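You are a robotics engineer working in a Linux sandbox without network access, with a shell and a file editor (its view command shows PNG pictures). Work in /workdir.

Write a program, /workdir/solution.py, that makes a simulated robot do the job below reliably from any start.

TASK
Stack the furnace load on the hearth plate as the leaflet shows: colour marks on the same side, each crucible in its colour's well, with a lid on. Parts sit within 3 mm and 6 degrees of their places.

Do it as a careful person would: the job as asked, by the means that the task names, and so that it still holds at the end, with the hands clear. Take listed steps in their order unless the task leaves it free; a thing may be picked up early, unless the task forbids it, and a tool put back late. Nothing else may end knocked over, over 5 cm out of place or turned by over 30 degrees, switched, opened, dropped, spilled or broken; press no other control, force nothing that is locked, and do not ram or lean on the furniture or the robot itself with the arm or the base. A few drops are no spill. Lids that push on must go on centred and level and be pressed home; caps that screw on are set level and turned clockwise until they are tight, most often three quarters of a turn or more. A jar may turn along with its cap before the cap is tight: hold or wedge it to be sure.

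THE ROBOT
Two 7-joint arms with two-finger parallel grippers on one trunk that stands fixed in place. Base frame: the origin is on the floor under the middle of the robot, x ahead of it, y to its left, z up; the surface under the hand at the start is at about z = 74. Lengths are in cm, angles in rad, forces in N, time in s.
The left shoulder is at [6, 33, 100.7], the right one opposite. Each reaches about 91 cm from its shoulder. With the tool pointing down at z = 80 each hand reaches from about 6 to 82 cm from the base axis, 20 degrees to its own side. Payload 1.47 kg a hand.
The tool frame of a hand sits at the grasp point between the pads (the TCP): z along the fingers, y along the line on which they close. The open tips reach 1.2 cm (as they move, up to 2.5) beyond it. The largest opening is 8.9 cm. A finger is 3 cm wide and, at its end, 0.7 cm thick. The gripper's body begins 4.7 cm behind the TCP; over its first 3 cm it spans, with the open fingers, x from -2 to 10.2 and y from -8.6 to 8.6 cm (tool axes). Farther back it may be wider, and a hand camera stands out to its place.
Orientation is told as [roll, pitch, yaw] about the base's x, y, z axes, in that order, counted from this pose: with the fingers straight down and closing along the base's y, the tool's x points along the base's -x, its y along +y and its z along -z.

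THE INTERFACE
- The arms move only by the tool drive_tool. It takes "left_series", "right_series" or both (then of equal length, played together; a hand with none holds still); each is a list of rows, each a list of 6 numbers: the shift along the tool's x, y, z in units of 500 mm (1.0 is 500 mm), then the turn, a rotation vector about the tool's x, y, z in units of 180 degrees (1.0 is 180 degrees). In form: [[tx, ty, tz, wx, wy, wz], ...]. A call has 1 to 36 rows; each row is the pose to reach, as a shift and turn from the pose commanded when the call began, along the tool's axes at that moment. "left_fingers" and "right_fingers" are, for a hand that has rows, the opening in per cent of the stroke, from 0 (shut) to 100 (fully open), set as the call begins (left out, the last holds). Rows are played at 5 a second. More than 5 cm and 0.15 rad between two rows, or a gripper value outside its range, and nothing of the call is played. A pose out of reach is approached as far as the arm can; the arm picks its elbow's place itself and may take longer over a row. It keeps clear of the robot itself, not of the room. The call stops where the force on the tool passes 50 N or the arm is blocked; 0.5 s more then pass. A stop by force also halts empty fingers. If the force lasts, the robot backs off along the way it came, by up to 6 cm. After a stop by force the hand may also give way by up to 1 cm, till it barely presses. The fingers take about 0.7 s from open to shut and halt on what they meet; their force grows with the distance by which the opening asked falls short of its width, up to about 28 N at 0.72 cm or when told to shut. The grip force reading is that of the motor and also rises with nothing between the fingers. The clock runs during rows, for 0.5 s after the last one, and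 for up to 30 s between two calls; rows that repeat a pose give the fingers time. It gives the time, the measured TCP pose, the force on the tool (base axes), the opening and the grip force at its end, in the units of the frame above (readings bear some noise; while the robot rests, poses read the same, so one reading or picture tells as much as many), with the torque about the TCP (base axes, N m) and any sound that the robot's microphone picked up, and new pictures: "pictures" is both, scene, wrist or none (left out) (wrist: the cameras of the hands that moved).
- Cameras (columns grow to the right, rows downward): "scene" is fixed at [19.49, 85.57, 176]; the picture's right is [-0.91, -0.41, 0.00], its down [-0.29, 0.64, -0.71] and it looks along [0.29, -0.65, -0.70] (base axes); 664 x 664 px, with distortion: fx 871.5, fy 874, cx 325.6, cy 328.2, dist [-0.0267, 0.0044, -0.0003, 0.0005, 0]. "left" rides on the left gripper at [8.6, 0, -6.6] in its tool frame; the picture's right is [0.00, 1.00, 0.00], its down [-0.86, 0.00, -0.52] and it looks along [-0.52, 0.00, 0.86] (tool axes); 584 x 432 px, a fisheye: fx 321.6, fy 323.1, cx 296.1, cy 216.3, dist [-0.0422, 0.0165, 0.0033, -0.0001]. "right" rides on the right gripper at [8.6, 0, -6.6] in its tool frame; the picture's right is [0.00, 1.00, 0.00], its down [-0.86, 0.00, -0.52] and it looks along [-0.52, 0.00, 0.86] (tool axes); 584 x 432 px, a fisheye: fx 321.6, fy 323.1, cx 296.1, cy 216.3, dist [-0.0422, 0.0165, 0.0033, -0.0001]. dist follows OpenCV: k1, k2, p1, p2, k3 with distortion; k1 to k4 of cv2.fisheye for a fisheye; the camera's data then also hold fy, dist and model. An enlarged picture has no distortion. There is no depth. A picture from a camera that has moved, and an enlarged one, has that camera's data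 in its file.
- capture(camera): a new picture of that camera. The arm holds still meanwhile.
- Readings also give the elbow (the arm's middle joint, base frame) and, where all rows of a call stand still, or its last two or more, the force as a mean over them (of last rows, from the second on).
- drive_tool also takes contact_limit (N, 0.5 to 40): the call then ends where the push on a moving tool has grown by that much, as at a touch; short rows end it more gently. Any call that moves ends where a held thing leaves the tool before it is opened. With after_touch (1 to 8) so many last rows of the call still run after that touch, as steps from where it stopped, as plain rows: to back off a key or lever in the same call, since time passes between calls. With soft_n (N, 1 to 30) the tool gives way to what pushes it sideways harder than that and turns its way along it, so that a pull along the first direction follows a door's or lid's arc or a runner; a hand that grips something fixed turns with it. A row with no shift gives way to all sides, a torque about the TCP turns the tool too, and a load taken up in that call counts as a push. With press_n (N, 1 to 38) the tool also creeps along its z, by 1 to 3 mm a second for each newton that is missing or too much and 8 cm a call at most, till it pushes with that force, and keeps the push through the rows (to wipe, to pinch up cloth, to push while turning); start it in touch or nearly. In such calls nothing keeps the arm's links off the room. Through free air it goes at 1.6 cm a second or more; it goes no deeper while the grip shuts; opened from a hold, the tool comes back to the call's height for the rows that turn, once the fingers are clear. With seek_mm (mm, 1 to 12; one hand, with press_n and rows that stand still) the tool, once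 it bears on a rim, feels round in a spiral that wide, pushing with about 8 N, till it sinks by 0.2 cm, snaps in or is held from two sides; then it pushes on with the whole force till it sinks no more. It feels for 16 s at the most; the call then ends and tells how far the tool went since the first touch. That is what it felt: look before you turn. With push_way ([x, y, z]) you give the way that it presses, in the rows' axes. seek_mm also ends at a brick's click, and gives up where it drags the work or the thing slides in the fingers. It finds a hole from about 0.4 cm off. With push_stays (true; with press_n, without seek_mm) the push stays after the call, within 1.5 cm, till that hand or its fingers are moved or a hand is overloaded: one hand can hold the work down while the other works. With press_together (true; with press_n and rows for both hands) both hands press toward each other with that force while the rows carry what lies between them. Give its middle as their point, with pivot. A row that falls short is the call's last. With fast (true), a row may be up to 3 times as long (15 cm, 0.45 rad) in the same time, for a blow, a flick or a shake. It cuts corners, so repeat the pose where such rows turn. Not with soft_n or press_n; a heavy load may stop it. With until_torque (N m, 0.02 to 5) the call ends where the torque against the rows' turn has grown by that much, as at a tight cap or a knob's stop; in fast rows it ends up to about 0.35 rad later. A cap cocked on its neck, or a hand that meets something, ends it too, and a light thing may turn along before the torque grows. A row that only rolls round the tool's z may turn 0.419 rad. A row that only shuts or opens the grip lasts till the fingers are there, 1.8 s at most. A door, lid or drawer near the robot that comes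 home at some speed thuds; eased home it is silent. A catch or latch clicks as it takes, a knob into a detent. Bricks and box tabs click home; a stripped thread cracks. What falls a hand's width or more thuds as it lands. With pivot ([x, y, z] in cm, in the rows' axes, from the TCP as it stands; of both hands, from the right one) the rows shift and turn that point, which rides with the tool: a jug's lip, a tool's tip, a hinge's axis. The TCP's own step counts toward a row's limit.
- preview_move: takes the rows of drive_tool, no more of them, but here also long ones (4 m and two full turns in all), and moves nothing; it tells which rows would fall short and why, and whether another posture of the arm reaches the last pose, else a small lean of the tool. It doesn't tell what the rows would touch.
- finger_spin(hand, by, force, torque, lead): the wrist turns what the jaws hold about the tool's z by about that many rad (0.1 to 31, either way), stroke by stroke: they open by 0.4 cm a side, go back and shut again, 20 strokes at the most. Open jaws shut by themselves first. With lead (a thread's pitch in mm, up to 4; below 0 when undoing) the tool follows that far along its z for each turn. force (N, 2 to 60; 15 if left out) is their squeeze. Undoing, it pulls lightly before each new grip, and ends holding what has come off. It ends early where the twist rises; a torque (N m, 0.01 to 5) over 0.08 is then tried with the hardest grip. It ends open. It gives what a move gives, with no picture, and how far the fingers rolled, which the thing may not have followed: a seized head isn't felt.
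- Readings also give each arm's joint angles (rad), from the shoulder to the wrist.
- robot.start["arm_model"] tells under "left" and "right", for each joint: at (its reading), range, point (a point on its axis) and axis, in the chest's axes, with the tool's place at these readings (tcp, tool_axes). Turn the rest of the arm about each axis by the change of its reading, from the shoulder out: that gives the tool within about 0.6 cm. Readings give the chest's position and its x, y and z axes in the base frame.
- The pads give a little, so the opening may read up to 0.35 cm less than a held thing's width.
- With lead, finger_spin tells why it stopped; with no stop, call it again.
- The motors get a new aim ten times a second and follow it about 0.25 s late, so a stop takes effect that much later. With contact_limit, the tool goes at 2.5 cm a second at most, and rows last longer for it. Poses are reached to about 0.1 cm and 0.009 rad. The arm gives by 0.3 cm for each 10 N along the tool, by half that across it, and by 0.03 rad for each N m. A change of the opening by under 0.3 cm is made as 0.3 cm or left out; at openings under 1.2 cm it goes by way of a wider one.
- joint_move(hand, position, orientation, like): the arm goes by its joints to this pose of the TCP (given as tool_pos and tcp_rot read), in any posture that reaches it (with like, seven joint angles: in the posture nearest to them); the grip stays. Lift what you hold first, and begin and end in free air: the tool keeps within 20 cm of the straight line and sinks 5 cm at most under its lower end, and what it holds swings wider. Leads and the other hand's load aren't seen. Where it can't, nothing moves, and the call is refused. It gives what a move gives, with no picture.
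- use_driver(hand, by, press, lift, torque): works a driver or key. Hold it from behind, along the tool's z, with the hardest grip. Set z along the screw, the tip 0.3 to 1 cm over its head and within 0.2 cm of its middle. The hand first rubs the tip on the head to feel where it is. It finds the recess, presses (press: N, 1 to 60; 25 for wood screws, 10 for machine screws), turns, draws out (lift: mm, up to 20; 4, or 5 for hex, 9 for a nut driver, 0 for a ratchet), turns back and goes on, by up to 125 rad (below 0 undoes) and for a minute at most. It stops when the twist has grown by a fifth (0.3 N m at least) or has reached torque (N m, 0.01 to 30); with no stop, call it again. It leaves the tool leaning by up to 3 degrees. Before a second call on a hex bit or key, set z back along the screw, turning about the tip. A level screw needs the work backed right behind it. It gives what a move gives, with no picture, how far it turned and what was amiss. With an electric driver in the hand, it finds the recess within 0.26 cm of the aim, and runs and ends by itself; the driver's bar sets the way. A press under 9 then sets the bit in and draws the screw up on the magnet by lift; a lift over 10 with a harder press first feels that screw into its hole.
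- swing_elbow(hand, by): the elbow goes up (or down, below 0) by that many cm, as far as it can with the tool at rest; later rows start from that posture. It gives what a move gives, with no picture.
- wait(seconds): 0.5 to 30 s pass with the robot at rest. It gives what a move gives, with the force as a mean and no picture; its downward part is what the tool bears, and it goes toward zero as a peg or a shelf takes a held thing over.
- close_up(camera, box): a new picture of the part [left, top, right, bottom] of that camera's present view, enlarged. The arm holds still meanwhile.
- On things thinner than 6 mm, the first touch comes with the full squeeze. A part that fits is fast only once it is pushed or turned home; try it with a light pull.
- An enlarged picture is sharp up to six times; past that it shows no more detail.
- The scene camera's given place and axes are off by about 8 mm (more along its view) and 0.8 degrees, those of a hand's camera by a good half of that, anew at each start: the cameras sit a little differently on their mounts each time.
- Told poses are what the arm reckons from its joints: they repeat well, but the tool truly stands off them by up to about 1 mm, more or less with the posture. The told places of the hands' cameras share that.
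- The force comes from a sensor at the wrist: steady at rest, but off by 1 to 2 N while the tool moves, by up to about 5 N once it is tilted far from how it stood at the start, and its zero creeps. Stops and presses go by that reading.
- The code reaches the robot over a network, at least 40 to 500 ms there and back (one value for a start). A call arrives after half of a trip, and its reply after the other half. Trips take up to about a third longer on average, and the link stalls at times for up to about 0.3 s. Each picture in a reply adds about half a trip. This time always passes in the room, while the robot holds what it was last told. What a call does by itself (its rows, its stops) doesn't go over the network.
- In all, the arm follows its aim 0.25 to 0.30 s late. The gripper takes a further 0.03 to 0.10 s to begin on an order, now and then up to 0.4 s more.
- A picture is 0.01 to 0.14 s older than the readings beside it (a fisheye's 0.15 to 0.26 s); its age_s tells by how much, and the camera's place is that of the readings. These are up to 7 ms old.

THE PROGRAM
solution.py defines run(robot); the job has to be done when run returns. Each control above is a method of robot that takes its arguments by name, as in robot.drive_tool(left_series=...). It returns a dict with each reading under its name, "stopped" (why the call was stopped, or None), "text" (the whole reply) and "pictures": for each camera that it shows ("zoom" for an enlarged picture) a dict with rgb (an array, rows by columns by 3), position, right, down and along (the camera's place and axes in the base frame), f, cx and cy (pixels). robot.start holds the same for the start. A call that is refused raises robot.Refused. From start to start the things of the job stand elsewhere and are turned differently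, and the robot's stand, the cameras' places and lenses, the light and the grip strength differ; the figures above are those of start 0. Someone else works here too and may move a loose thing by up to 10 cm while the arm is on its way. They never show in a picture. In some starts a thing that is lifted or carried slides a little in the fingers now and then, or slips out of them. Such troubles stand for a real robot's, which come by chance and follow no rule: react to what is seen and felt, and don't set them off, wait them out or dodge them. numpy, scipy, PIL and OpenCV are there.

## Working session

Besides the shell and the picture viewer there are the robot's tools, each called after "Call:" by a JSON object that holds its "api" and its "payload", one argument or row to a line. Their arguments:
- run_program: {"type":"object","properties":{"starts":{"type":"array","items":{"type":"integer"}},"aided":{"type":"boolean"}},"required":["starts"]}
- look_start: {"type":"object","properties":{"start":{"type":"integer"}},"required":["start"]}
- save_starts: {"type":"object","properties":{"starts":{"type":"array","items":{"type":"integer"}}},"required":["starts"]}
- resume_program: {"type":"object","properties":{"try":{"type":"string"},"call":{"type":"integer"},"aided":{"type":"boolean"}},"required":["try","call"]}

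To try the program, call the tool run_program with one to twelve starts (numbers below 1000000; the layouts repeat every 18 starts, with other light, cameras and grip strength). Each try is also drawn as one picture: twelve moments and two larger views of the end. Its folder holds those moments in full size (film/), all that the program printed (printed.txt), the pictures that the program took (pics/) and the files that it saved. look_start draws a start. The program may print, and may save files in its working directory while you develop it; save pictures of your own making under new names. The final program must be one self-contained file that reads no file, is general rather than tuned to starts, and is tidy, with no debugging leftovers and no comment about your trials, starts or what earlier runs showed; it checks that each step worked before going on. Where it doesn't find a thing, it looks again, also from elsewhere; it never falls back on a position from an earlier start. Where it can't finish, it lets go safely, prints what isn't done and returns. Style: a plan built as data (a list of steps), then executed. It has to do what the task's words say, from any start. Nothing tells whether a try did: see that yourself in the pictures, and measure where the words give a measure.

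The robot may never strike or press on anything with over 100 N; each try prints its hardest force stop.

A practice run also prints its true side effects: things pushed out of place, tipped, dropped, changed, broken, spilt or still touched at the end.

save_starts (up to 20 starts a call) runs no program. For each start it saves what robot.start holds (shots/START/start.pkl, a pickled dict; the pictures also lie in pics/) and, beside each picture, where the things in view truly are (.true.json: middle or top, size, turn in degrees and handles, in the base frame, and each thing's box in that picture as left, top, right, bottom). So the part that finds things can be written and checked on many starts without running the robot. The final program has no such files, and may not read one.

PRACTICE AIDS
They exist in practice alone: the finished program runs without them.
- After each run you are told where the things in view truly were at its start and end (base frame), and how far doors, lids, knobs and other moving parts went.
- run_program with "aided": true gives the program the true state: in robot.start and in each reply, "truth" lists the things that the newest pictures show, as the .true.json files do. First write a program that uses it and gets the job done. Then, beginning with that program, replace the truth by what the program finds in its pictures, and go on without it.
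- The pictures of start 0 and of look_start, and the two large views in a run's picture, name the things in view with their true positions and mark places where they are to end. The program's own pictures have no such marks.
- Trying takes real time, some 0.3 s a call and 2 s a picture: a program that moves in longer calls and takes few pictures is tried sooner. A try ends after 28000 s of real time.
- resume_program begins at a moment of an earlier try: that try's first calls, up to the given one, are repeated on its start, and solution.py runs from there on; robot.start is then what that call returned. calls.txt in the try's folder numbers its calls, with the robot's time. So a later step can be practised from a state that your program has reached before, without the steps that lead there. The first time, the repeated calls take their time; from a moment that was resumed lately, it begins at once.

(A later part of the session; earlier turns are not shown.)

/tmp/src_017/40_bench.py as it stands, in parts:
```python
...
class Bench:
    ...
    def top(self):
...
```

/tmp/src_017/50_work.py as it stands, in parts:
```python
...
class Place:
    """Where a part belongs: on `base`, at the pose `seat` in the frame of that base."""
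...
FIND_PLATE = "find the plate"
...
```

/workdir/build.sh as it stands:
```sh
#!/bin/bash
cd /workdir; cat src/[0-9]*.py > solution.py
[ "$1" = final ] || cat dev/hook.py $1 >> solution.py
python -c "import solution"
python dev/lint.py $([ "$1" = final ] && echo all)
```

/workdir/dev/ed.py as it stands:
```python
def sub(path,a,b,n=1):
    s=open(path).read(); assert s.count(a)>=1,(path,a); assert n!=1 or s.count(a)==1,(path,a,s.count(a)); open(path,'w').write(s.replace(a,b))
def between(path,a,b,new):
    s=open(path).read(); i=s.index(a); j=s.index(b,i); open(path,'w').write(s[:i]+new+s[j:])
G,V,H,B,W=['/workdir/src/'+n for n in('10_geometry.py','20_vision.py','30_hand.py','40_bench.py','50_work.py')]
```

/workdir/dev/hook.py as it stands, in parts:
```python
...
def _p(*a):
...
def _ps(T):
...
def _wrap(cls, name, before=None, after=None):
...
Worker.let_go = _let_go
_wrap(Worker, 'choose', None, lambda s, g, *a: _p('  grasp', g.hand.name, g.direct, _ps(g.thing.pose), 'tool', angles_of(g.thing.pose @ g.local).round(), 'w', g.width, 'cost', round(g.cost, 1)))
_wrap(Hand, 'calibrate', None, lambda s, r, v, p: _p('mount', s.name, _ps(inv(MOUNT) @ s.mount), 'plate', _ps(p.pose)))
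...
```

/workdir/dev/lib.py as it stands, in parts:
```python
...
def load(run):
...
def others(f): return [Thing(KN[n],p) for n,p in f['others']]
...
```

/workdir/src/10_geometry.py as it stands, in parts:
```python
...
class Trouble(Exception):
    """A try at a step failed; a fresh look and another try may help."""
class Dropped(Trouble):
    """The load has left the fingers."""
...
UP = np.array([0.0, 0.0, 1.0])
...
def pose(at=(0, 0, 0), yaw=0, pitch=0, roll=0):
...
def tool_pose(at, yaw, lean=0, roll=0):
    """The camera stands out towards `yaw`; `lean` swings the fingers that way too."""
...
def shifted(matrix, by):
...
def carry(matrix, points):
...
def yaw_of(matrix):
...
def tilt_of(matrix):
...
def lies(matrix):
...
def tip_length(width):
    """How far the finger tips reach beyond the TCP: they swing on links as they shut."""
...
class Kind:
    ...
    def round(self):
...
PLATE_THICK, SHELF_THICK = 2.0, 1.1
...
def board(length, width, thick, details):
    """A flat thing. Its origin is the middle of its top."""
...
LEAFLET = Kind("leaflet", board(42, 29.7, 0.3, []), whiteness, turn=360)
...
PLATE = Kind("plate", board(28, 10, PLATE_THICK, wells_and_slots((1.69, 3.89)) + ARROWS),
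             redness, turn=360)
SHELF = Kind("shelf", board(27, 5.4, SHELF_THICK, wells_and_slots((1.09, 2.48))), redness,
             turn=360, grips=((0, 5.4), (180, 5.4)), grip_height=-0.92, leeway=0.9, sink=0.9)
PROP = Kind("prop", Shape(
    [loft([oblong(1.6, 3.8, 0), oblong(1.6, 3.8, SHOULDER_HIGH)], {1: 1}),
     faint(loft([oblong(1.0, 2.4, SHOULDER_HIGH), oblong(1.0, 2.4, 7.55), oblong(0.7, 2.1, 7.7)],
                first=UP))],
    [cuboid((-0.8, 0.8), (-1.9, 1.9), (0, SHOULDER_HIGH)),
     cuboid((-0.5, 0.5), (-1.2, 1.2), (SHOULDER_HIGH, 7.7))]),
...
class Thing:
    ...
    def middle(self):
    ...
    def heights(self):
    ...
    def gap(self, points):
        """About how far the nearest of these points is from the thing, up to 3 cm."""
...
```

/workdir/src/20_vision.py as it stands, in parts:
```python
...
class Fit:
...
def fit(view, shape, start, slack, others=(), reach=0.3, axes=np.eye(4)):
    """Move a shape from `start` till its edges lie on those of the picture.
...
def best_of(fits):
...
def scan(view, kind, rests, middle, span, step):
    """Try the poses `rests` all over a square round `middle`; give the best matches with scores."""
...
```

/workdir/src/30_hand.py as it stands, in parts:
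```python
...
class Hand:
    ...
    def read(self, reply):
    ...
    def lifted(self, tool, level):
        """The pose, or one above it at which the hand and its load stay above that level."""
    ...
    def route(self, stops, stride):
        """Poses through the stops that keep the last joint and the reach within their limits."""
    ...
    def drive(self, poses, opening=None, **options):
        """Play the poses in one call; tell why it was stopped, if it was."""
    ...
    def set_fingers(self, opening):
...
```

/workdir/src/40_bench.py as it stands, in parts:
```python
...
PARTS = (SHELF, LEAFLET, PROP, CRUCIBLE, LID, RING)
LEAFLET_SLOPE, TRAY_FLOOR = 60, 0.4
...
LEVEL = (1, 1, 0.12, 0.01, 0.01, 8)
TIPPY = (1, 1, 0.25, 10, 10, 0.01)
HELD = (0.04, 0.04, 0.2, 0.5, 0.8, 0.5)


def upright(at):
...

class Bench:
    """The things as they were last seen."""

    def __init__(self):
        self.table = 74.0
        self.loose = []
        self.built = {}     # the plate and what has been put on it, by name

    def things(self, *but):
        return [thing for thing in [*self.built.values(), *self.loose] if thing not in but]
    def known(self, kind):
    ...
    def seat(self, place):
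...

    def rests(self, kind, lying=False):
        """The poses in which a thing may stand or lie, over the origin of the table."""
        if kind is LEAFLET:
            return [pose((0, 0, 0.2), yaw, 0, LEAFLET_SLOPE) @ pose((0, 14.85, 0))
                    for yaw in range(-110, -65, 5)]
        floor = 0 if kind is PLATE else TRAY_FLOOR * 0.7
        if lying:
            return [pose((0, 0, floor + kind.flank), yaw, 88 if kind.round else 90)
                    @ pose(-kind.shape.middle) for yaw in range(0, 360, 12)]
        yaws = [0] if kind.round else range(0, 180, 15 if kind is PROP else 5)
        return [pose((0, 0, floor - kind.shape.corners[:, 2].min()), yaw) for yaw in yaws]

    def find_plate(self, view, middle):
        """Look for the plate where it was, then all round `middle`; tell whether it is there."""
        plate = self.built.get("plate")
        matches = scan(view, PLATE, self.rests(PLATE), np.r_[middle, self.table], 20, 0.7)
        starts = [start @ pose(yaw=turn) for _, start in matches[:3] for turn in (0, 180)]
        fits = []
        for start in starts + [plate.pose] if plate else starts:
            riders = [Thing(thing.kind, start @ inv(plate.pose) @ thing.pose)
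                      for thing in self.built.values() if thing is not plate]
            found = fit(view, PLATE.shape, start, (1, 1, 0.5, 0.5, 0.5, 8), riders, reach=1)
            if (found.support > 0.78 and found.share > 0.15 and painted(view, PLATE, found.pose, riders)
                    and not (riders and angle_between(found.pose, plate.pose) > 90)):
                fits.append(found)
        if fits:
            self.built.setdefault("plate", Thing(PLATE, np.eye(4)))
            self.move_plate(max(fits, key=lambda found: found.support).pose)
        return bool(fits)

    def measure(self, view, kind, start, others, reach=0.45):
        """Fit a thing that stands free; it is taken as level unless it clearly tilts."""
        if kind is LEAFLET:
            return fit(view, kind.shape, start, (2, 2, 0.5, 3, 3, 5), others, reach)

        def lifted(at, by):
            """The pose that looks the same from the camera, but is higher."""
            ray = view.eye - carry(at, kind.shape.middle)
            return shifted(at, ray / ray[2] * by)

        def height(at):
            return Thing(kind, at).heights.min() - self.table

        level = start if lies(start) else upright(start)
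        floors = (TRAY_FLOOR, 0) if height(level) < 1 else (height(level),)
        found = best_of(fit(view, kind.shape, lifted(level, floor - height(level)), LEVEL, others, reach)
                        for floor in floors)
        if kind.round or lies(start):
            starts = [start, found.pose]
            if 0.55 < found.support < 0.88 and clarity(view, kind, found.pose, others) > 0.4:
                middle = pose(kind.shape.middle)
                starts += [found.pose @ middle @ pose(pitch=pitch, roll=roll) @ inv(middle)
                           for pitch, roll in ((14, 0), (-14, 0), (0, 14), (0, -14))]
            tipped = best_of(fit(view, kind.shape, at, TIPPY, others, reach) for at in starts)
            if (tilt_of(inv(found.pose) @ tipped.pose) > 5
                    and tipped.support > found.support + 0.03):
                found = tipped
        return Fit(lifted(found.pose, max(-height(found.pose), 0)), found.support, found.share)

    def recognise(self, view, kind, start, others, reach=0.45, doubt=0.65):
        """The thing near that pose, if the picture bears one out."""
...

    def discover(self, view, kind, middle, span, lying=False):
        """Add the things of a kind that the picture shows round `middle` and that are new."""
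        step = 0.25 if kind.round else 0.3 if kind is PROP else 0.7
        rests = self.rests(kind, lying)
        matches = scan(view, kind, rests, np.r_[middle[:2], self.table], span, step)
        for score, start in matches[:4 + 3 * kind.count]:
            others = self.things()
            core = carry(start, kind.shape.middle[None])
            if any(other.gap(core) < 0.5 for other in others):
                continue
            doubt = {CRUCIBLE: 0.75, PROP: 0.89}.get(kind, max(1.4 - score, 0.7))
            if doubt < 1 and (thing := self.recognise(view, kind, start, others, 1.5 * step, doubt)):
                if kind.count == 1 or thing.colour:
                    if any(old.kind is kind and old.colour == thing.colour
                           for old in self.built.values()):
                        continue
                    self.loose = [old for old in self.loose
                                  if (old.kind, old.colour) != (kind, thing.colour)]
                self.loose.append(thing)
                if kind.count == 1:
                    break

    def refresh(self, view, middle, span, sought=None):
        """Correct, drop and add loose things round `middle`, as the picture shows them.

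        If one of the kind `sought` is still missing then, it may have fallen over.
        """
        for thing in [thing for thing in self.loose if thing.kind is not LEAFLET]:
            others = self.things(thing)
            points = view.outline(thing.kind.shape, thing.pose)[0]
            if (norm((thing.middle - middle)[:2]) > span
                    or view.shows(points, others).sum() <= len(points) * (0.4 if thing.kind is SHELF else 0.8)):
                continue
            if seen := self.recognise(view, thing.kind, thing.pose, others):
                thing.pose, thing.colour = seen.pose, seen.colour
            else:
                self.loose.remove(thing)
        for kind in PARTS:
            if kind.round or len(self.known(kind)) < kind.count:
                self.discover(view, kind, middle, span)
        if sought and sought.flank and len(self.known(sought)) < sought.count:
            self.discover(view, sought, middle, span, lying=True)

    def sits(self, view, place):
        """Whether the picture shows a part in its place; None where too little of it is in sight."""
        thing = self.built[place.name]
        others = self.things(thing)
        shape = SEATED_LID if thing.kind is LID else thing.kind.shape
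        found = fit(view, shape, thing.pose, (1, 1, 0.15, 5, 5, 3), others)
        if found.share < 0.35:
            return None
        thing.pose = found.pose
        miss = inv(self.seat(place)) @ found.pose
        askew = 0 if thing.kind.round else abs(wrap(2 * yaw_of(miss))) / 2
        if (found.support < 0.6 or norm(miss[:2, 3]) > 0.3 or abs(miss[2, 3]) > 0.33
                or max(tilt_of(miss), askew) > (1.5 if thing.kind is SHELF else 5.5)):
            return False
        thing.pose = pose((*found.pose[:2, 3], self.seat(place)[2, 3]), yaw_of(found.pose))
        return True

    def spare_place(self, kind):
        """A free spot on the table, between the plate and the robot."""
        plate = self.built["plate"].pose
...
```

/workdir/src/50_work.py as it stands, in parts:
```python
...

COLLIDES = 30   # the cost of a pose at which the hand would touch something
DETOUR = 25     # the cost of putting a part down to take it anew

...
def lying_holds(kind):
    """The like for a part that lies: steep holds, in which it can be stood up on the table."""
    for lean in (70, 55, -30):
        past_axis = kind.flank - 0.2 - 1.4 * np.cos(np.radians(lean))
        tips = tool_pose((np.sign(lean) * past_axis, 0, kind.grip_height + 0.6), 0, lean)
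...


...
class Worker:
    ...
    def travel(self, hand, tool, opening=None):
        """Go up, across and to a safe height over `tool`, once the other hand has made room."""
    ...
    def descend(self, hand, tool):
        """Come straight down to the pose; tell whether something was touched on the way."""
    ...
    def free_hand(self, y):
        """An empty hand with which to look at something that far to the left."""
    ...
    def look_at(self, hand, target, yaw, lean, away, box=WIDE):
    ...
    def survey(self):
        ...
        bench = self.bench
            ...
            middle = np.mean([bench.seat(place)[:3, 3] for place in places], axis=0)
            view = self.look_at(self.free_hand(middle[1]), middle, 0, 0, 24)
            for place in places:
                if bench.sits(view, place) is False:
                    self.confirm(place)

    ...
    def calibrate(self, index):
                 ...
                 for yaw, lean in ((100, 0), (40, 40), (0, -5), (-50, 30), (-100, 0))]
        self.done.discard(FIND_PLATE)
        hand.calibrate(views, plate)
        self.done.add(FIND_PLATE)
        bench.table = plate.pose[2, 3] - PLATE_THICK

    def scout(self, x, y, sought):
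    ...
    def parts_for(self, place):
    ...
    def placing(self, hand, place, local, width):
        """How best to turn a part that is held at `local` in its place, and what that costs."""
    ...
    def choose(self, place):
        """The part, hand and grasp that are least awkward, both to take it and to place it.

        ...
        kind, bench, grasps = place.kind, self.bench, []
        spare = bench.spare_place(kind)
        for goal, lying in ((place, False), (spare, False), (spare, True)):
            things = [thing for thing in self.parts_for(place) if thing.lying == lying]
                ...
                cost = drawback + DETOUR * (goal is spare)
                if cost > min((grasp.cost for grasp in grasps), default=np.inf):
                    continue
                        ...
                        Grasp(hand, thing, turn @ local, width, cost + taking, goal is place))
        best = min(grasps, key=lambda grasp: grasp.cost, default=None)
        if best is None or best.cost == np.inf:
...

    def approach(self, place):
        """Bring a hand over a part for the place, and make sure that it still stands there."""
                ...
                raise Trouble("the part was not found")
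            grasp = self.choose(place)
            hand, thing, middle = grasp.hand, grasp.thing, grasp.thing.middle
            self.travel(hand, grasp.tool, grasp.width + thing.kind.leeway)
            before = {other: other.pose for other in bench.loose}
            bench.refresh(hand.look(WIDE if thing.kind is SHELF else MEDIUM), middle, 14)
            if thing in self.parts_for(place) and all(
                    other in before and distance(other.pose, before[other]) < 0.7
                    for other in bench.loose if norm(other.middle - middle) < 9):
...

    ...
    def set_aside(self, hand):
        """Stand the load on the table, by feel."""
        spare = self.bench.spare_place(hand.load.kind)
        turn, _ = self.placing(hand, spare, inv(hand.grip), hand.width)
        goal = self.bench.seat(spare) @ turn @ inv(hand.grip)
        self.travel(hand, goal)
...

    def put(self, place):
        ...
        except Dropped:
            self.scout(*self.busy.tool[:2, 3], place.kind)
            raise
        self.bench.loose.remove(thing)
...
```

```bash
cd /workdir && cat > /tmp/e.py <<'E'
import sys; sys.path.insert(0,'dev')
from ed import *
between(B,'''    def rests(self, kind''','''    def find_plate''','''    def floors(self):
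        """The heights on which something that has fallen may come to rest."""
        tops = [thing.heights.max() for thing in self.built.values() if not thing.kind.round]
        return [self.table, *(top for top, last in zip(tops, [0] + tops) if top > last + 0.5)]

''')
sub(B,'''class Bench:
''','''def rests(kind, lying=False):
    """The poses in which a thing may stand or lie, over the origin."""
    if kind is LEAFLET:
        return [pose((0, 0, 0.2), yaw, 0, LEAFLET_SLOPE) @ pose((0, 14.85, 0))
                for yaw in range(-110, -65, 5)]
    floor = 0 if kind is PLATE else TRAY_FLOOR * 0.7
    if lying:
        return [pose((0, 0, floor + kind.flank), yaw, 88 if kind.round else 90)
                @ pose(-kind.shape.middle) for yaw in range(0, 360, 12)]
    yaws = [0] if kind.round else range(0, 180, 15 if kind is PROP else 5)
    return [pose((0, 0, floor - kind.shape.corners[:, 2].min()), yaw) for yaw in yaws]


class Bench:
''')
sub(B,'self.rests(PLATE)','rests(PLATE)')
between(B,'''        level = start if lies(start) else upright(start)''','''        return Fit(lifted(found.pose''','''        top, middle = pose(UP * kind.shape.corners[:, 2].max()), pose(kind.shape.middle)
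        level = start if lies(start) else upright(start @ top) @ inv(top)
        floors = (TRAY_FLOOR, 0) if height(level) < 1 else (height(level),)
        found = best_of(fit(view, kind.shape, lifted(level, floor - height(level)), LEVEL, others, reach)
                        for floor in floors)
        if 0.35 < found.support < 0.9:
            tilts = [(0, 0), *TILTS.get(kind, ((14, 0), (-14, 0), (0, 14), (0, -14)))]
            starts = [found.pose @ middle @ pose(pitch=pitch, roll=roll) @ inv(middle)
                      for pitch, roll in tilts]
            tipped = best_of(fit(view, kind.shape, at, TIPPY, others, reach) for at in [start, *starts])
            if tipped.support > max(found.support + 0.1, 0.84):
                found = tipped
''')
sub(B,'TIPPY = (1, 1, 0.25, 10, 10, 0.01)','TIPPY = (1, 1, 0.25, 10, 10, 8)')
sub(B,'''HELD = (0.04, 0.04, 0.2, 0.5, 0.8, 0.5)
''','''HELD = (0.04, 0.04, 0.2, 0.5, 0.8, 0.5)
TILTS = {SHELF: ((0, 12), (0, -12), (0, 24), (0, -24), (4, 0), (-4, 0))}
''')
between(B,'''    def discover(self''','''        for score, start in matches''','''    def discover(self, view, kind, middle, span, lying=False):
        """Add the things of a kind that are new round `middle`, and rest at its height."""
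        step = 0.25 if kind.round else 0.3 if kind is PROP else 0.7
        matches = scan(view, kind, rests(kind, lying), middle, span, step)
''')
between(B,'''        for kind in PARTS:
            if kind.round or''','''    def sits''','''        for kind in PARTS:
            if kind.round or len(self.known(kind)) < kind.count:
                self.discover(view, kind, np.r_[middle[:2], self.table], span)
        for floor, lying in list(product(self.floors(), (False, True)))[1:] if sought else ():
            if len(self.known(sought)) < sought.count and (sought.flank or not lying):
                self.discover(view, sought, np.r_[middle[:2], floor], span, lying)

''')
sub(B,'norm(miss[:2, 3]) > 0.3 or','norm(miss[:2, 3]) > 0.4 or')
sub(B,'else 5.5)','else 6)')
sub(W,'''            view = self.look_at(self.free_hand(middle[1]), middle, 0, 0, 24)
''','''            view = self.look_at(self.free_hand(middle[1]), middle, 0, 0, 24)
            bench.find_plate(view, middle[:2])
''')
E
python /tmp/e.py; cat > dev/t43.py <<'E'
import sys; sys.path.insert(0,'dev')
from lib import *
import time
def bench_of(L,i,skip=()):
    f=next(f for f in L['fits'] if f['view']==i and f['others'] and 'discover' in f['who'])
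    b=Bench();O=others(f);b.table=O[0].pose[2,3]-2
    for k,t in enumerate(O):
        if k==0 or t.pose[2,3]>b.table+1 and t.kind is not LEAFLET and t.kind is not SHELF: b.built['plate' if k==0 else str(k)]=t
        else: b.loose.append(t)
    return b
if __name__=='__main__':
    L=load('019_start2');Z=[]
    for i in (80,81,82,83,86,87,88):
        b=bench_of(L,i);v=L['view'](i);t=time.time()
        print(np.array(b.floors()))
        b.refresh(v,np.array([64,3,0]),24,SHELF)
        print(i,round(time.time()-t,1),[(t.pose[:3,3],round(tilt_of(t.pose)),round(yaw_of(t.pose))) for t in b.known(SHELF)])
    L=load('019_start1')
    for i in (88,):
        f=next(f for f in L['fits'] if f['view']==i and f['kind']=='prop')
        b=bench_of(L,i);v=L['view'](i)
        r=b.recognise(v,PROP,f['start'],others(f));print(r and (r.pose[:3,3],tilt_of(r.pose)))
E
python dev/t43.py
```

```text
[74.121 76.121 83.021]
80 9.5 [(array([63.891,  2.971, 77.277]), 0, -89)]
[74.121 76.121 83.021]
81 8.0 [(array([63.887,  2.977, 77.291]), 0, -89)]
[74.121 76.121 83.021]
82 10.6 [(array([63.899,  2.963, 77.295]), 0, -89)]
[74.121 76.121 83.021]
83 7.2 [(array([63.908,  2.956, 77.241]), 0, -89)]
[74.121 76.121 83.021]
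86 10.2 [(array([63.885,  2.96 , 77.281]), 0, -89)]
[74.121 76.121 83.021]
87 9.0 [(array([63.921,  2.914, 77.292]), 0, -89)]
[74.121 76.121 83.021]
88 6.9 []
(array([57.426,  4.331, 75.456]), np.float64(12.590421650274793))
```

```bash
cd /workdir && cat > /tmp/e.py <<'E'
import sys; sys.path.insert(0,'dev')
from ed import *
s=open(B).read(); i=s.index('    def spare_place')
open(B,'w').write(s[:i]+'''    def spare_place(self, kind, lying=False):
        """A free spot on the table, between the plate and the robot."""
        front = -12 * np.sign(self.built["plate"].pose[0, 1])
        seats = [shifted(rests(kind, lying)[0], (x, front, -PLATE_THICK - TRAY_FLOOR * 0.7))
                 for x in (0, 5, -5, 10, -10)]
        places = [Place("spare part", kind, "plate", seat) for seat in seats]
        return max(places, key=lambda place: min(
            thing.gap(carry(self.seat(place), kind.shape.skin)) for thing in self.things()))
''')
sub(W,'''COLLIDES = 30 ''','''COLLIDES = 70 ''')
sub(W,'''DETOUR = 25 ''','''DETOUR = 20 ''')
between(W,'''    """The like for a part that lies''','''        past_axis''','''    """The like for a part that lies: holds in which it can be stood up, or else laid down anew."""
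    for lean in (-30, 55, 70, 90, 110):
''')
sub(W,'''1.4 * np.cos(np.radians(lean))''','''1.4 * abs(np.cos(np.radians(lean)))''')
between(W,'''        spare = bench.spare_place(kind)
        for goal''','''                if cost > min(''','''        spare, bed = bench.spare_place(kind), bench.spare_place(kind, lying=True)
        for goal, lying, detours in ((place, False, 0), (spare, False, 1), (spare, True, 1),
                                     (bed, True, 2)):
            things = [thing for thing in self.parts_for(place) if thing.lying == lying]
            ways = (lying_holds if lying else holds)(kind) if things else ()
            for hand, (local, width, drawback) in product(self.hands, ways):
                cost = drawback + DETOUR * detours
''')
between(W,'''        best = min(grasps''','''    def approach''','''        return min((grasp for grasp in grasps if grasp.cost < np.inf), key=lambda grasp: grasp.cost,
                   default=None)

    def drag_out(self, board):
        """Draw a board to where it has more room, with the shut fingers pressed on its top."""
        hand, skin = self.free_hand(board.middle[1]), carry(board.pose, board.kind.shape.skin)
        others = self.bench.things(board, self.bench.built["plate"])
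        shift = max((upright(board.pose)[:3, 1] * way for way in (-4, 4)),
                    key=lambda shift: min(other.gap(skin + shift) for other in others))
        tool = tool_pose(board.pose[:3, 3] + UP * (tip_length(0) - 0.5), -90 * hand.side)
        self.travel(hand, tool, 0)
        if self.descend(hand, tool):
            hand.drive(hand.route([shifted(hand.aim, shift)], 0.4), press_n=8)
        self.scout(*board.middle[:2], board.kind)

''')
sub(W,'''            grasp = self.choose(place)
''','''            grasp = self.choose(place)
            if place.kind is SHELF and (grasp is None or grasp.cost > COLLIDES):
                self.drag_out(*self.parts_for(place))
                continue
            if grasp is None:
                raise Trouble("no hand can reach the part")
''')
between(W,'''        """Stand the load on the table''','''        goal = self.bench.seat(spare)''','''        """Stand the load on the table by feel or, if the hold does not allow that, lay it there."""
        for lying in (False, True):
            spare = self.bench.spare_place(hand.load.kind, lying)
            turn, cost = self.placing(hand, spare, inv(hand.grip), hand.width)
            if cost < COLLIDES:
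                break
        else:
            raise Trouble("the part cannot be put down as it is held")
''')
sub(W,'''            self.scout(*self.busy.tool[:2, 3], place.kind)
            raise''','''            self.done.discard(FIND_PLATE)
            self.scout(*self.busy.tool[:2, 3], place.kind)
            raise''')
sub('dev/hook.py',"lambda s, g, *a: _p('  grasp',","lambda s, g, *a: g and _p('  grasp',")
open('dev/hook.py','a').write('''_wrap(Worker, 'drag_out', lambda s, b: _p('!! drag', _ps(b.pose)))
import warnings; warnings.simplefilter('ignore')
''')
E
python /tmp/e.py; cat > dev/inj_shelf.py <<'E'

# ======== fault injection: drop the shelf on its way, several times
_inj = dict(rng=None, n=0)
_mp = make_plan
def make_plan():
    plan = _mp(); i = [s.name for s in plan].index('shelf')
    return plan[:i + 1] + plan[-2:]
_lower = Worker.lower
def _drop(s, hand, place):
    if place.kind is SHELF and _inj['n'] < 4:
        rng = _inj['rng'] = _inj['rng'] or np.random.default_rng(int(abs(s.robot.start['left_tool_pos'][0]) * 1000))
        _inj['n'] += 1
        turn, _ = s.placing(hand, place, inv(hand.grip), hand.width)
        off = rng.uniform(-1, 10)
        goal = shifted(s.bench.seat(place) @ turn @ inv(hand.grip), [off, rng.uniform(-1.5, 1.5), 0])
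        s.travel(hand, goal)
        _p('!! INJECT drop', round(off, 1), _ps(hand.load.pose))
        hand.load = None; hand.set_fingers(hand.width + .4); hand.set_fingers(0)
        raise Dropped('injected')
    return _lower(s, hand, place)
Worker.lower = _drop
TRIES = 8
E
./build.sh dev/inj_shelf.py
```

```text
(no output)
```

Call:
{"api": "run_program", "payload": {
  "starts": [0,2,4,5,11,12]
}}

```text
start 0: the program ran to its end; ended at 2179 s after 508 calls; force stops 0; side effects: none; picture: runs/020_start0/film.png
truly, at the start (base frame, cm): hearth plate middle [55.9, -3.4, 75.5], turned -93.0 degrees; kiln shelf middle [71.3, -2.2, 75.1], turned -91.0 degrees; kiln prop middle [70.8, 30.7, 78.4], turned -90.0 degrees; kiln prop middle [69.9, -37.8, 78.4], turned -93.0 degrees; firing ring middle [65.0, 36.9, 75.0], turned -90.0 degrees; red powder crucible middle [70.4, 17.6, 76.4], turned -87.0 degrees; crucible lid middle [53.2, 27.9, 75.1], turned 105.0 degrees; green powder crucible middle [58.8, 30.7, 76.4], turned -90.0 degrees; crucible lid middle [65.0, 17.9, 75.5], turned -90.0 degrees; yellow powder crucible middle [64.1, -37.6, 76.4], turned -93.0 degrees; crucible lid middle [53.8, 14.2, 75.3], turned -89.0 degrees; blue powder crucible middle [58.5, -24.5, 76.4], turned -93.0 degrees; crucible lid middle [72.1, 24.3, 75.5], turned 126.0 degrees; black powder crucible middle [65.8, 25.3, 76.4], turned 25.0 degrees; crucible lid middle [57.9, -37.3, 75.5], turned -93.0 degrees; pink powder crucible middle [59.3, 18.3, 76.4], turned 156.0 degrees
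truly, at the end (base frame, cm): hearth plate middle [55.9, -3.4, 75.5], turned -93.0 degrees; kiln shelf middle [63.3, -2.3, 75.8], turned -93.0 degrees; kiln prop middle [56.7, 8.2, 79.2], turned -94.0 degrees; kiln prop middle [55.3, -14.9, 79.2], turned -93.0 degrees; firing ring middle [52.3, -3.1, 76.6], turned -123.0 degrees; red powder crucible middle [56.4, 3.8, 77.5], turned -150.0 degrees; crucible lid middle [53.2, 27.9, 75.1], turned 105.0 degrees; green powder crucible middle [56.1, -1.0, 77.5], turned -154.0 degrees; crucible lid middle [56.1, -1.0, 79.6], turned -138.0 degrees; yellow powder crucible middle [55.8, -5.7, 77.5], turned -40.0 degrees; crucible lid middle [56.5, 3.8, 79.6], turned -107.0 degrees; blue powder crucible middle [55.6, -10.5, 77.5], turned -5.0 degrees; crucible lid middle [72.1, 24.3, 75.5], turned 126.0 degrees; black powder crucible middle [65.8, 25.3, 76.4], turned 25.0 degrees; crucible lid middle [57.9, -37.3, 75.5], turned -93.0 degrees; pink powder crucible middle [59.3, 18.3, 76.4], turned 156.0 degrees
shelf: injected
shelf: the part was not found
shelf: the part was not found
shelf: the part was not found
shelf: the part was not found
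shelf: the part was not found
shelf: the part was not found
shelf: the part was not found
Giving up (the part was not found). Not done: shelf, inspect the upper tier, take the hands away

start 2: the program ran to its end; ended at 2393 s after 502 calls; force stops 0; side effects: none; picture: runs/020_start2/film.png
truly, at the start (base frame, cm): hearth plate middle [59.3, 3.8, 75.5], turned -88.0 degrees; kiln shelf middle [71.5, 2.0, 75.1], turned -90.0 degrees; kiln prop middle [63.4, 35.0, 78.4], turned -126.0 degrees; kiln prop middle [70.8, -31.3, 78.4], turned -85.0 degrees; firing ring middle [65.0, 41.9, 75.0], turned -90.0 degrees; red powder crucible middle [69.6, 35.1, 76.4], turned -4.0 degrees; crucible lid middle [53.8, 34.9, 75.3], turned -108.0 degrees; green powder crucible middle [53.4, 26.4, 76.0], turned 123.0 degrees; crucible lid middle [65.0, 22.9, 75.5], turned -90.0 degrees; yellow powder crucible middle [65.1, -31.8, 76.4], turned -85.0 degrees; crucible lid middle [68.1, 27.4, 75.5], turned -88.0 degrees; blue powder crucible middle [57.8, -19.6, 76.4], turned -85.0 degrees; crucible lid middle [71.2, 22.9, 75.5], turned -90.0 degrees; black powder crucible middle [58.8, 22.9, 76.4], turned -90.0 degrees; crucible lid middle [58.9, -32.4, 75.5], turned -85.0 degrees; pink powder crucible middle [59.3, 29.3, 76.4], turned 149.0 degrees
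truly, at the end (base frame, cm): hearth plate middle [59.3, 3.8, 75.5], turned -88.0 degrees; kiln shelf middle [63.1, 3.8, 78.9], turned -89.0 degrees; kiln prop middle [58.9, 15.3, 79.2], turned -88.0 degrees; kiln prop middle [59.7, -7.8, 79.2], turned -88.0 degrees; firing ring middle [55.8, 3.7, 76.6], turned -134.0 degrees; red powder crucible middle [59.1, 10.9, 77.5], turned -80.0 degrees; crucible lid middle [53.8, 34.9, 75.3], turned -108.0 degrees; green powder crucible middle [59.3, 6.2, 77.5], turned -177.0 degrees; crucible lid middle [59.1, 10.9, 79.6], turned -88.0 degrees; yellow powder crucible middle [59.3, 1.4, 77.5], turned 33.0 degrees; crucible lid middle [68.1, 27.4, 75.5], turned -88.0 degrees; blue powder crucible middle [59.5, -3.5, 77.5], turned -21.0 degrees; crucible lid middle [59.3, 6.2, 79.6], turned -133.0 degrees; black powder crucible middle [58.8, 22.9, 76.4], turned -90.0 degrees; crucible lid middle [58.9, -32.4, 75.5], turned -85.0 degrees; pink powder crucible middle [59.3, 29.3, 76.4], turned 149.0 degrees
shelf: injected
shelf: the part was not found
shelf: the part was not found
shelf: the part was not found
shelf: the part was not found
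shelf: the part was not found
shelf: the part was not found
shelf: the part was not found
Giving up (the part was not found). Not done: shelf, inspect the upper tier, take the hands away

start 4: the program ran to its end; ended at 1824 s after 677 calls; force stops 0; side effects: none; picture: runs/020_start4/film.png
truly, at the start (base frame, cm): hearth plate middle [59.3, -4.4, 75.5], turned -89.0 degrees; kiln shelf middle [71.5, -3.0, 75.1], turned -90.0 degrees; kiln prop middle [71.6, 30.7, 78.4], turned -94.0 degrees; kiln prop middle [71.4, -37.0, 78.4], turned -90.0 degrees; firing ring middle [65.0, 36.9, 75.0], turned -90.0 degrees; red powder crucible middle [69.9, 16.6, 76.4], turned 116.0 degrees; crucible lid middle [53.8, 22.2, 75.3], turned -146.0 degrees; green powder crucible middle [58.8, 30.7, 76.4], turned -90.0 degrees; crucible lid middle [65.0, 17.9, 75.5], turned -90.0 degrees; yellow powder crucible middle [65.6, -37.0, 76.4], turned -90.0 degrees; crucible lid middle [71.2, 24.3, 75.5], turned -90.0 degrees; blue powder crucible middle [59.3, -24.3, 76.4], turned -90.0 degrees; crucible lid middle [59.9, 23.0, 75.5], turned -69.0 degrees; black powder crucible middle [65.1, 22.3, 76.4], turned -8.0 degrees; crucible lid middle [59.4, -37.1, 75.5], turned -90.0 degrees; pink powder crucible middle [53.6, 28.5, 76.0], turned -73.0 degrees
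truly, at the end (base frame, cm): hearth plate middle [59.3, -4.4, 75.5], turned -89.0 degrees; kiln shelf middle [66.9, -3.7, 75.7], turned -89.0 degrees; kiln prop middle [59.0, 7.1, 79.2], turned -89.0 degrees; kiln prop middle [59.6, -16.0, 79.2], turned -89.0 degrees; firing ring middle [55.7, -4.4, 76.6], turned 169.0 degrees; red powder crucible middle [59.0, 2.7, 77.5], turned 57.0 degrees; crucible lid middle [59.0, 2.6, 79.6], turned -144.0 degrees; green powder crucible middle [59.2, -2.0, 77.5], turned -158.0 degrees; crucible lid middle [65.2, 18.5, 75.5], turned -89.0 degrees; yellow powder crucible middle [59.4, -6.8, 77.5], turned -148.0 degrees; crucible lid middle [71.2, 25.1, 75.5], turned -89.0 degrees; blue powder crucible middle [59.4, -11.6, 77.5], turned -44.0 degrees; crucible lid middle [62.8, 31.2, 75.5], turned -77.0 degrees; black powder crucible middle [65.2, 22.9, 76.4], turned -8.0 degrees; crucible lid middle [59.4, -37.1, 75.5], turned -90.0 degrees; pink powder crucible middle [53.6, 28.5, 76.0], turned -73.0 degrees
lid of the red crucible: the part is not between the fingers
shelf: injected
shelf: injected
shelf: the part does not stay where it is
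shelf: the part does not stay where it is
shelf: the part does not stay where it is
shelf: the part does not stay where it is
shelf: the part does not stay where it is
shelf: the part does not stay where it is
Giving up (the part does not stay where it is). Not done: shelf, inspect the upper tier, take the hands away

start 5: the program ran to its end; ended at 1898 s after 513 calls; force stops 0; side effects: none; picture: runs/020_start5/film.png
truly, at the start (base frame, cm): hearth plate middle [57.4, 6.5, 75.5], turned -94.0 degrees; kiln shelf middle [70.1, 7.2, 75.1], turned -90.0 degrees; kiln prop middle [70.4, 40.2, 78.4], turned -89.0 degrees; kiln prop middle [70.8, -26.9, 78.4], turned -90.0 degrees; firing ring middle [64.5, 46.3, 75.0], turned -89.0 degrees; red powder crucible middle [71.2, 33.2, 76.4], turned 132.0 degrees; crucible lid middle [57.1, 32.9, 75.5], turned -172.0 degrees; green powder crucible middle [53.6, 25.6, 76.0], turned -122.0 degrees; crucible lid middle [64.9, 27.3, 75.5], turned -89.0 degrees; yellow powder crucible middle [65.0, -26.9, 76.4], turned -90.0 degrees; crucible lid middle [62.2, 39.1, 75.5], turned 149.0 degrees; blue powder crucible middle [58.8, -14.1, 76.4], turned -90.0 degrees; crucible lid middle [71.7, 26.8, 75.5], turned 78.0 degrees; black powder crucible middle [64.1, 33.4, 76.4], turned -72.0 degrees; crucible lid middle [58.8, -26.9, 75.5], turned -90.0 degrees; pink powder crucible middle [56.6, 40.1, 76.4], turned -122.0 degrees
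truly, at the end (base frame, cm): hearth plate middle [57.4, 6.5, 75.5], turned -94.0 degrees; kiln shelf middle [65.7, 6.1, 74.7], turned -94.0 degrees; kiln prop middle [58.1, 18.0, 79.2], turned -93.0 degrees; kiln prop middle [56.6, -5.1, 79.2], turned -94.0 degrees; firing ring middle [53.9, 6.8, 76.6], turned -138.0 degrees; red powder crucible middle [57.9, 13.6, 77.5], turned 56.0 degrees; crucible lid middle [57.1, 32.9, 75.5], turned -172.0 degrees; green powder crucible middle [57.6, 8.9, 77.5], turned -66.0 degrees; crucible lid middle [57.9, 13.6, 79.6], turned -92.0 degrees; yellow powder crucible middle [57.3, 4.1, 77.5], turned 20.0 degrees; crucible lid middle [62.2, 39.1, 75.5], turned 149.0 degrees; blue powder crucible middle [57.0, -0.6, 77.5], turned -34.0 degrees; crucible lid middle [71.7, 26.8, 75.5], turned 78.0 degrees; black powder crucible middle [64.1, 33.4, 76.4], turned -72.0 degrees; crucible lid middle [57.1, -0.6, 79.6], turned -18.0 degrees; pink powder crucible middle [56.6, 40.1, 76.4], turned -122.0 degrees
red crucible: the part does not show in the fingers
red crucible: the part does not show in the fingers
lid of the blue crucible: the part is not between the fingers
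shelf: injected
shelf: injected
shelf: injected
shelf: injected
shelf: the part was not found
shelf: the part was not found
shelf: the part was not found
shelf: the part was not found
Giving up (the part was not found). Not done: shelf, inspect the upper tier, take the hands away

start 11: the program ran to its end; ended at 2089 s after 507 calls; force stops 0; side effects: none; picture: runs/020_start11/film.png
truly, at the start (base frame, cm): hearth plate middle [63.5, -8.3, 75.5], turned -88.0 degrees; kiln shelf middle [76.5, -8.0, 75.1], turned -90.0 degrees; kiln prop middle [71.4, 23.1, 78.4], turned -96.0 degrees; kiln prop middle [73.9, -40.7, 78.4], turned -89.0 degrees; firing ring middle [70.0, 31.9, 75.0], turned -90.0 degrees; red powder crucible middle [71.7, 18.0, 76.4], turned -161.0 degrees; crucible lid middle [66.5, 26.2, 75.5], turned -94.0 degrees; green powder crucible middle [77.4, 25.9, 76.4], turned -165.0 degrees; crucible lid middle [70.0, 12.9, 75.5], turned -90.0 degrees; yellow powder crucible middle [68.1, -40.8, 76.4], turned -89.0 degrees; crucible lid middle [76.2, 19.3, 75.5], turned -90.0 degrees; blue powder crucible middle [61.7, -28.1, 76.4], turned -89.0 degrees; crucible lid middle [76.2, 12.9, 75.5], turned -90.0 degrees; black powder crucible middle [63.8, 12.9, 76.4], turned -90.0 degrees; crucible lid middle [61.9, -40.9, 75.5], turned -89.0 degrees; pink powder crucible middle [58.5, 24.6, 76.0], turned -50.0 degrees
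truly, at the end (base frame, cm): hearth plate middle [63.5, -8.3, 75.5], turned -88.0 degrees; kiln shelf middle [74.3, -8.6, 75.6], turned -90.0 degrees; kiln prop middle [63.0, 3.3, 79.2], turned -88.0 degrees; kiln prop middle [63.9, -19.8, 79.2], turned -88.0 degrees; firing ring middle [60.0, -8.4, 76.6], turned -108.0 degrees; red powder crucible middle [63.2, -1.1, 77.5], turned 129.0 degrees; crucible lid middle [66.5, 26.2, 75.5], turned -94.0 degrees; green powder crucible middle [63.4, -5.8, 77.5], turned -178.0 degrees; crucible lid middle [63.2, -1.1, 79.6], turned -72.0 degrees; yellow powder crucible middle [63.6, -10.7, 77.5], turned -148.0 degrees; crucible lid middle [76.2, 19.3, 75.5], turned -90.0 degrees; blue powder crucible middle [63.8, -15.5, 77.5], turned -28.0 degrees; crucible lid middle [76.2, 12.9, 75.5], turned -90.0 degrees; black powder crucible middle [63.8, 12.9, 76.4], turned -90.0 degrees; crucible lid middle [61.9, -40.9, 75.5], turned -89.0 degrees; pink powder crucible middle [58.5, 24.6, 76.0], turned -50.0 degrees
green crucible: the part does not show in the fingers
green crucible: the part does not show in the fingers
shelf: injected
shelf: injected
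shelf: the part was not found
shelf: the part was not found
shelf: the part was not found
shelf: the part was not found
shelf: the part was not found
shelf: the part was not found
Giving up (the part was not found). Not done: shelf, inspect the upper tier, take the hands away

start 12: the program ran to its end; ended at 1945 s after 527 calls; force stops 0; side effects: none; picture: runs/020_start12/film.png
truly, at the start (base frame, cm): hearth plate middle [63.8, -1.8, 75.5], turned -88.0 degrees; kiln shelf middle [76.5, -3.0, 75.1], turned -90.0 degrees; kiln prop middle [76.1, 24.1, 78.4], turned -163.0 degrees; kiln prop middle [75.5, -37.2, 78.4], turned -94.0 degrees; firing ring middle [70.0, 36.9, 75.0], turned -90.0 degrees; red powder crucible middle [58.6, 30.6, 76.0], turned 157.0 degrees; crucible lid middle [68.8, 24.8, 75.5], turned 55.0 degrees; green powder crucible middle [77.6, 31.3, 76.4], turned -116.0 degrees; crucible lid middle [70.0, 17.9, 75.5], turned -90.0 degrees; yellow powder crucible middle [69.7, -36.9, 76.4], turned -94.0 degrees; crucible lid middle [65.3, 19.0, 75.5], turned 80.0 degrees; blue powder crucible middle [64.3, -23.7, 76.4], turned -94.0 degrees; crucible lid middle [76.0, 16.1, 75.6], turned -94.0 degrees; black powder crucible middle [58.4, 22.3, 76.0], turned -129.0 degrees; crucible lid middle [63.5, -36.4, 75.5], turned -94.0 degrees; pink powder crucible middle [68.2, 30.6, 76.4], turned -107.0 degrees
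truly, at the end (base frame, cm): hearth plate middle [62.5, -1.8, 75.5], turned -92.0 degrees; kiln shelf middle [70.2, -2.5, 74.7], turned -92.0 degrees; kiln prop middle [62.8, 9.8, 79.2], turned 88.0 degrees; kiln prop middle [62.1, -13.3, 79.2], turned -92.0 degrees; firing ring middle [58.9, -1.6, 76.6], turned -121.0 degrees; red powder crucible middle [62.8, 5.4, 77.5], turned 80.0 degrees; crucible lid middle [68.8, 24.8, 75.5], turned 55.0 degrees; green powder crucible middle [62.6, 0.6, 77.5], turned 125.0 degrees; crucible lid middle [62.6, 0.5, 79.6], turned -152.0 degrees; yellow powder crucible middle [62.5, -4.1, 77.5], turned -35.0 degrees; crucible lid middle [62.8, 5.4, 79.6], turned 32.0 degrees; blue powder crucible middle [62.3, -8.9, 77.5], turned -31.0 degrees; crucible lid middle [76.0, 16.1, 75.6], turned -94.0 degrees; black powder crucible middle [58.4, 22.3, 76.0], turned -129.0 degrees; crucible lid middle [62.4, -8.9, 79.6], turned -35.0 degrees; pink powder crucible middle [68.2, 30.6, 76.4], turned -107.0 degrees
shelf: the part slipped out of the fingers
shelf: injected
shelf: injected
shelf: the part was not found
shelf: the part was not found
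shelf: the part was not found
shelf: the part was not found
shelf: the part was not found
Giving up (the part was not found). Not done: shelf, inspect the upper tier, take the hands away
```

```bash
cd /workdir && for s in 0 2 4 5 11 12; do echo "--- $s"; awk '/STEP shelf/{f=1} f' runs/020_start$s/out.txt | grep "!!\|shelf(\|grasp\|press_n\|slip\|left the" | grep -v "not found\|not stay" | sed 's/\(black\|pink\|purple\|orange\|lid\)([^)]*) *//g' | cut -c1-170 | head -18; done
```

```text
--- 0
 539.5   grasp right True [71.30 -2.13 75.72|-90.5 -0.0 0.0] tool [ 89. -10.  -0.] w 5.4 cost 3.0
 563.5 !! INJECT drop 3.0 [58.85 -2.09 85.76|-93.3 -0.1 0.1]
 570.9 !! put injected
2163.5 !! GIVE UP Traceback (most recent call last):
--- 2
 575.8   grasp left True [71.44 1.97 75.69|-90.0 -0.0 0.0] tool [-90. -10.   0.] w 5.4 cost 3.0
 606.0 !! INJECT drop 3.4 [62.65 3.70 85.73|-88.4 0.2 0.3]
 613.8 !! put injected
2377.2 !! GIVE UP Traceback (most recent call last):
--- 4
 505.2   grasp right True [71.59 -3.08 75.79|-90.1 -0.0 -0.0] tool [ 90. -10.   0.] w 5.4 cost 3.0
 526.5 !! INJECT drop 8.3 [67.63 -4.25 85.79|-88.8 0.1 -0.1]
 533.4   v76 refresh gone new shelf(67.2,-4.4,t0)
 533.4 !! put injected
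 544.2   grasp right True [67.20 -4.44 76.33|-89.4 -0.0 0.0] tool [91.  0. -0.] w 5.4 cost 86.7
 544.2 !! drag [67.20 -4.44 76.33|-89.4 -0.0 0.0]
 560.8   c271 right {'press_n': 8} [71.23, -4.26, 78.9] w 0.0 F [-3.7, -0.2, 8.5]  
 566.6   v79 refresh gone shelf(67.2,-4.4,t0) new shelf(70.9,-4.2,t0)
 566.6   grasp right True [70.91 -4.20 76.45|-88.9 0.0 -0.0] tool [ 91. -10.   0.] w 5.4 cost 2.4
 591.3 !! INJECT drop 7.1 [66.45 -3.74 85.79|-88.9 -0.0 -0.0]
 598.3   v82 refresh gone new shelf(67.0,-3.7,t23)
 598.3 !! put injected
 611.7 !! drag [67.00 -3.73 76.36|-88.8 0.1 -23.3]
 629.4   c297 right {'press_n': 8} [71.1, -3.51, 77.71] w 0.0 F [-2.7, 0.3, 7.2]  
 635.3 !! drag [67.07 -3.77 76.46|-88.8 0.1 -23.3]
 657.5   c305 right {'press_n': 8} [71.16, -3.53, 77.73] w 0.0 F [-2.8, -0.1, 8.0]  
 663.4 !! drag [67.02 -3.77 76.38|-88.8 0.0 -23.2]
 685.5   c313 right {'press_n': 8} [71.09, -3.65, 77.76] w 0.0 F [-2.8, -0.1, 8.4]  
--- 5
 534.2   grasp left True [70.09 7.24 75.69|-89.5 -0.0 -0.0] tool [-89.  -0.  -0.] w 5.4 cost 1.9
 562.1 !! INJECT drop 5.7 [63.14 6.41 85.55|-93.5 0.1 0.2]
 569.6   v81 refresh gone new shelf(63.3,6.4,t16)
 569.6 !! put injected
 582.2   grasp left True [63.26 6.39 77.05|-92.7 0.2 -16.5] tool [-90.  -9. -17.] w 5.4 cost 5.4
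 604.8 !! INJECT drop 6.4 [63.73 7.97 85.76|-93.5 0.0 -0.0]
 612.4   v86 refresh gone new shelf(65.1,7.9,t15)
 612.4 !! put injected
 627.4   grasp left True [65.12 7.87 76.66|-91.1 0.2 -15.5] tool [-88.  -9. -16.] w 5.4 cost 5.8
 653.8 !! INJECT drop 6.9 [64.27 5.94 85.76|-93.4 0.1 -0.0]
 660.8   v91 refresh gone new shelf(66.0,5.8,t0)
 660.8 !! put injected
 675.9   grasp left True [65.96 5.77 76.34|-97.3 0.0 -0.0] tool [-97. -10.  -0.] w 5.4 cost 81.0
 675.9 !! drag [65.96 5.77 76.34|-97.3 0.0 -0.0]
 693.0   c322 left {'press_n': 8} [69.97, 5.2, 78.79] w 0.0 F [-3.3, 0.6, 7.4]  
 698.8   v94 refresh gone shelf(66.0,5.8,t0) new shelf(69.7,5.3,t0)
 698.8   grasp left True [69.67 5.29 76.33|-95.7 0.0 0.0] tool [-96.   0.   0.] w 5.4 cost 2.2
 727.0 !! INJECT drop 2.0 [59.34 6.06 85.74|-93.5 -0.1 -0.3]
--- 11
 553.0   grasp right True [76.50 -7.89 75.71|-89.7 0.0 -0.0] tool [ 90. -30.   0.] w 5.4 cost 7.2
 577.1 !! INJECT drop -0.1 [63.33 -9.73 85.69|-87.4 -0.3 0.2]
 584.1   v78 refresh gone new shelf(63.6,-9.7,t0)
 584.1 !! put injected
 618.2   grasp right True [63.64 -9.68 84.14|-88.0 -0.0 -0.0] tool [92.  0.  0.] w 5.4 cost 1.1
 638.1 !! INJECT drop 2.2 [65.76 -8.54 85.87|-87.6 -0.1 -0.1]
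 645.8 !! put injected
2074.7 !! GIVE UP Traceback (most recent call last):
--- 12
 529.5   grasp right True [76.46 -2.91 75.81|-89.9 0.0 0.0] tool [ 90. -40.  -0.] w 5.4 cost 10.4
 550.2   c258 right {} [76.44, -4.27, 86.36] w 0.0 F [-0.3, -0.2, -0.3] stopped in row 4 (right hand): the held thing left the tool; the commanded pose is now the measure
 554.9   v77 refresh gone new shelf(76.6,-2.7,t0)
 554.9 !! put the part slipped out of the fingers
 568.1   grasp right True [76.57 -2.66 75.68|-89.0 -0.0 -0.0] tool [ 91. -40.   0.] w 5.4 cost 13.2
 594.1 !! INJECT drop 9.7 [73.40 -2.41 85.71|-87.8 -0.1 -0.1]
 600.6   v82 refresh gone new shelf(73.5,-2.4,t10)
 600.6 !! put injected
 616.4 !! drag [73.53 -2.39 76.17|-87.3 0.1 -10.2]
 633.9   c288 right {'press_n': 8} [72.32, -4.12, 78.94] w 0.0 F [-2.2, 3.0, 8.3]  
 639.5   v85 refresh gone shelf(73.5,-2.4,t10) new shelf(73.9,-3.3,t10)
 639.5 !! drag [73.92 -3.34 76.25|-87.3 0.1 -10.2]
 662.2   c296 right {'press_n': 8} [68.69, -4.43, 78.06] w 0.0 F [7.9, -0.9, 7.7]  
 667.9   v86 refresh gone shelf(73.9,-3.3,t10) new shelf(72.0,-3.5,t18)
 667.9   grasp left True [71.97 -3.55 76.12|-88.6 -0.1 17.7] tool [-89.  -0.  18.] w 5.4 cost 92.6
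 667.9 !! drag [71.97 -3.55 76.12|-88.6 -0.1 17.7]
 690.2   c304 right {'press_n': 8} [72.36, -4.56, 78.63] w 0.0 F [-2.2, 2.9, 8.2]  
 696.0   v87 refresh gone shelf(72.0,-3.5,t18) new shelf(72.6,-4.8,t17)
```

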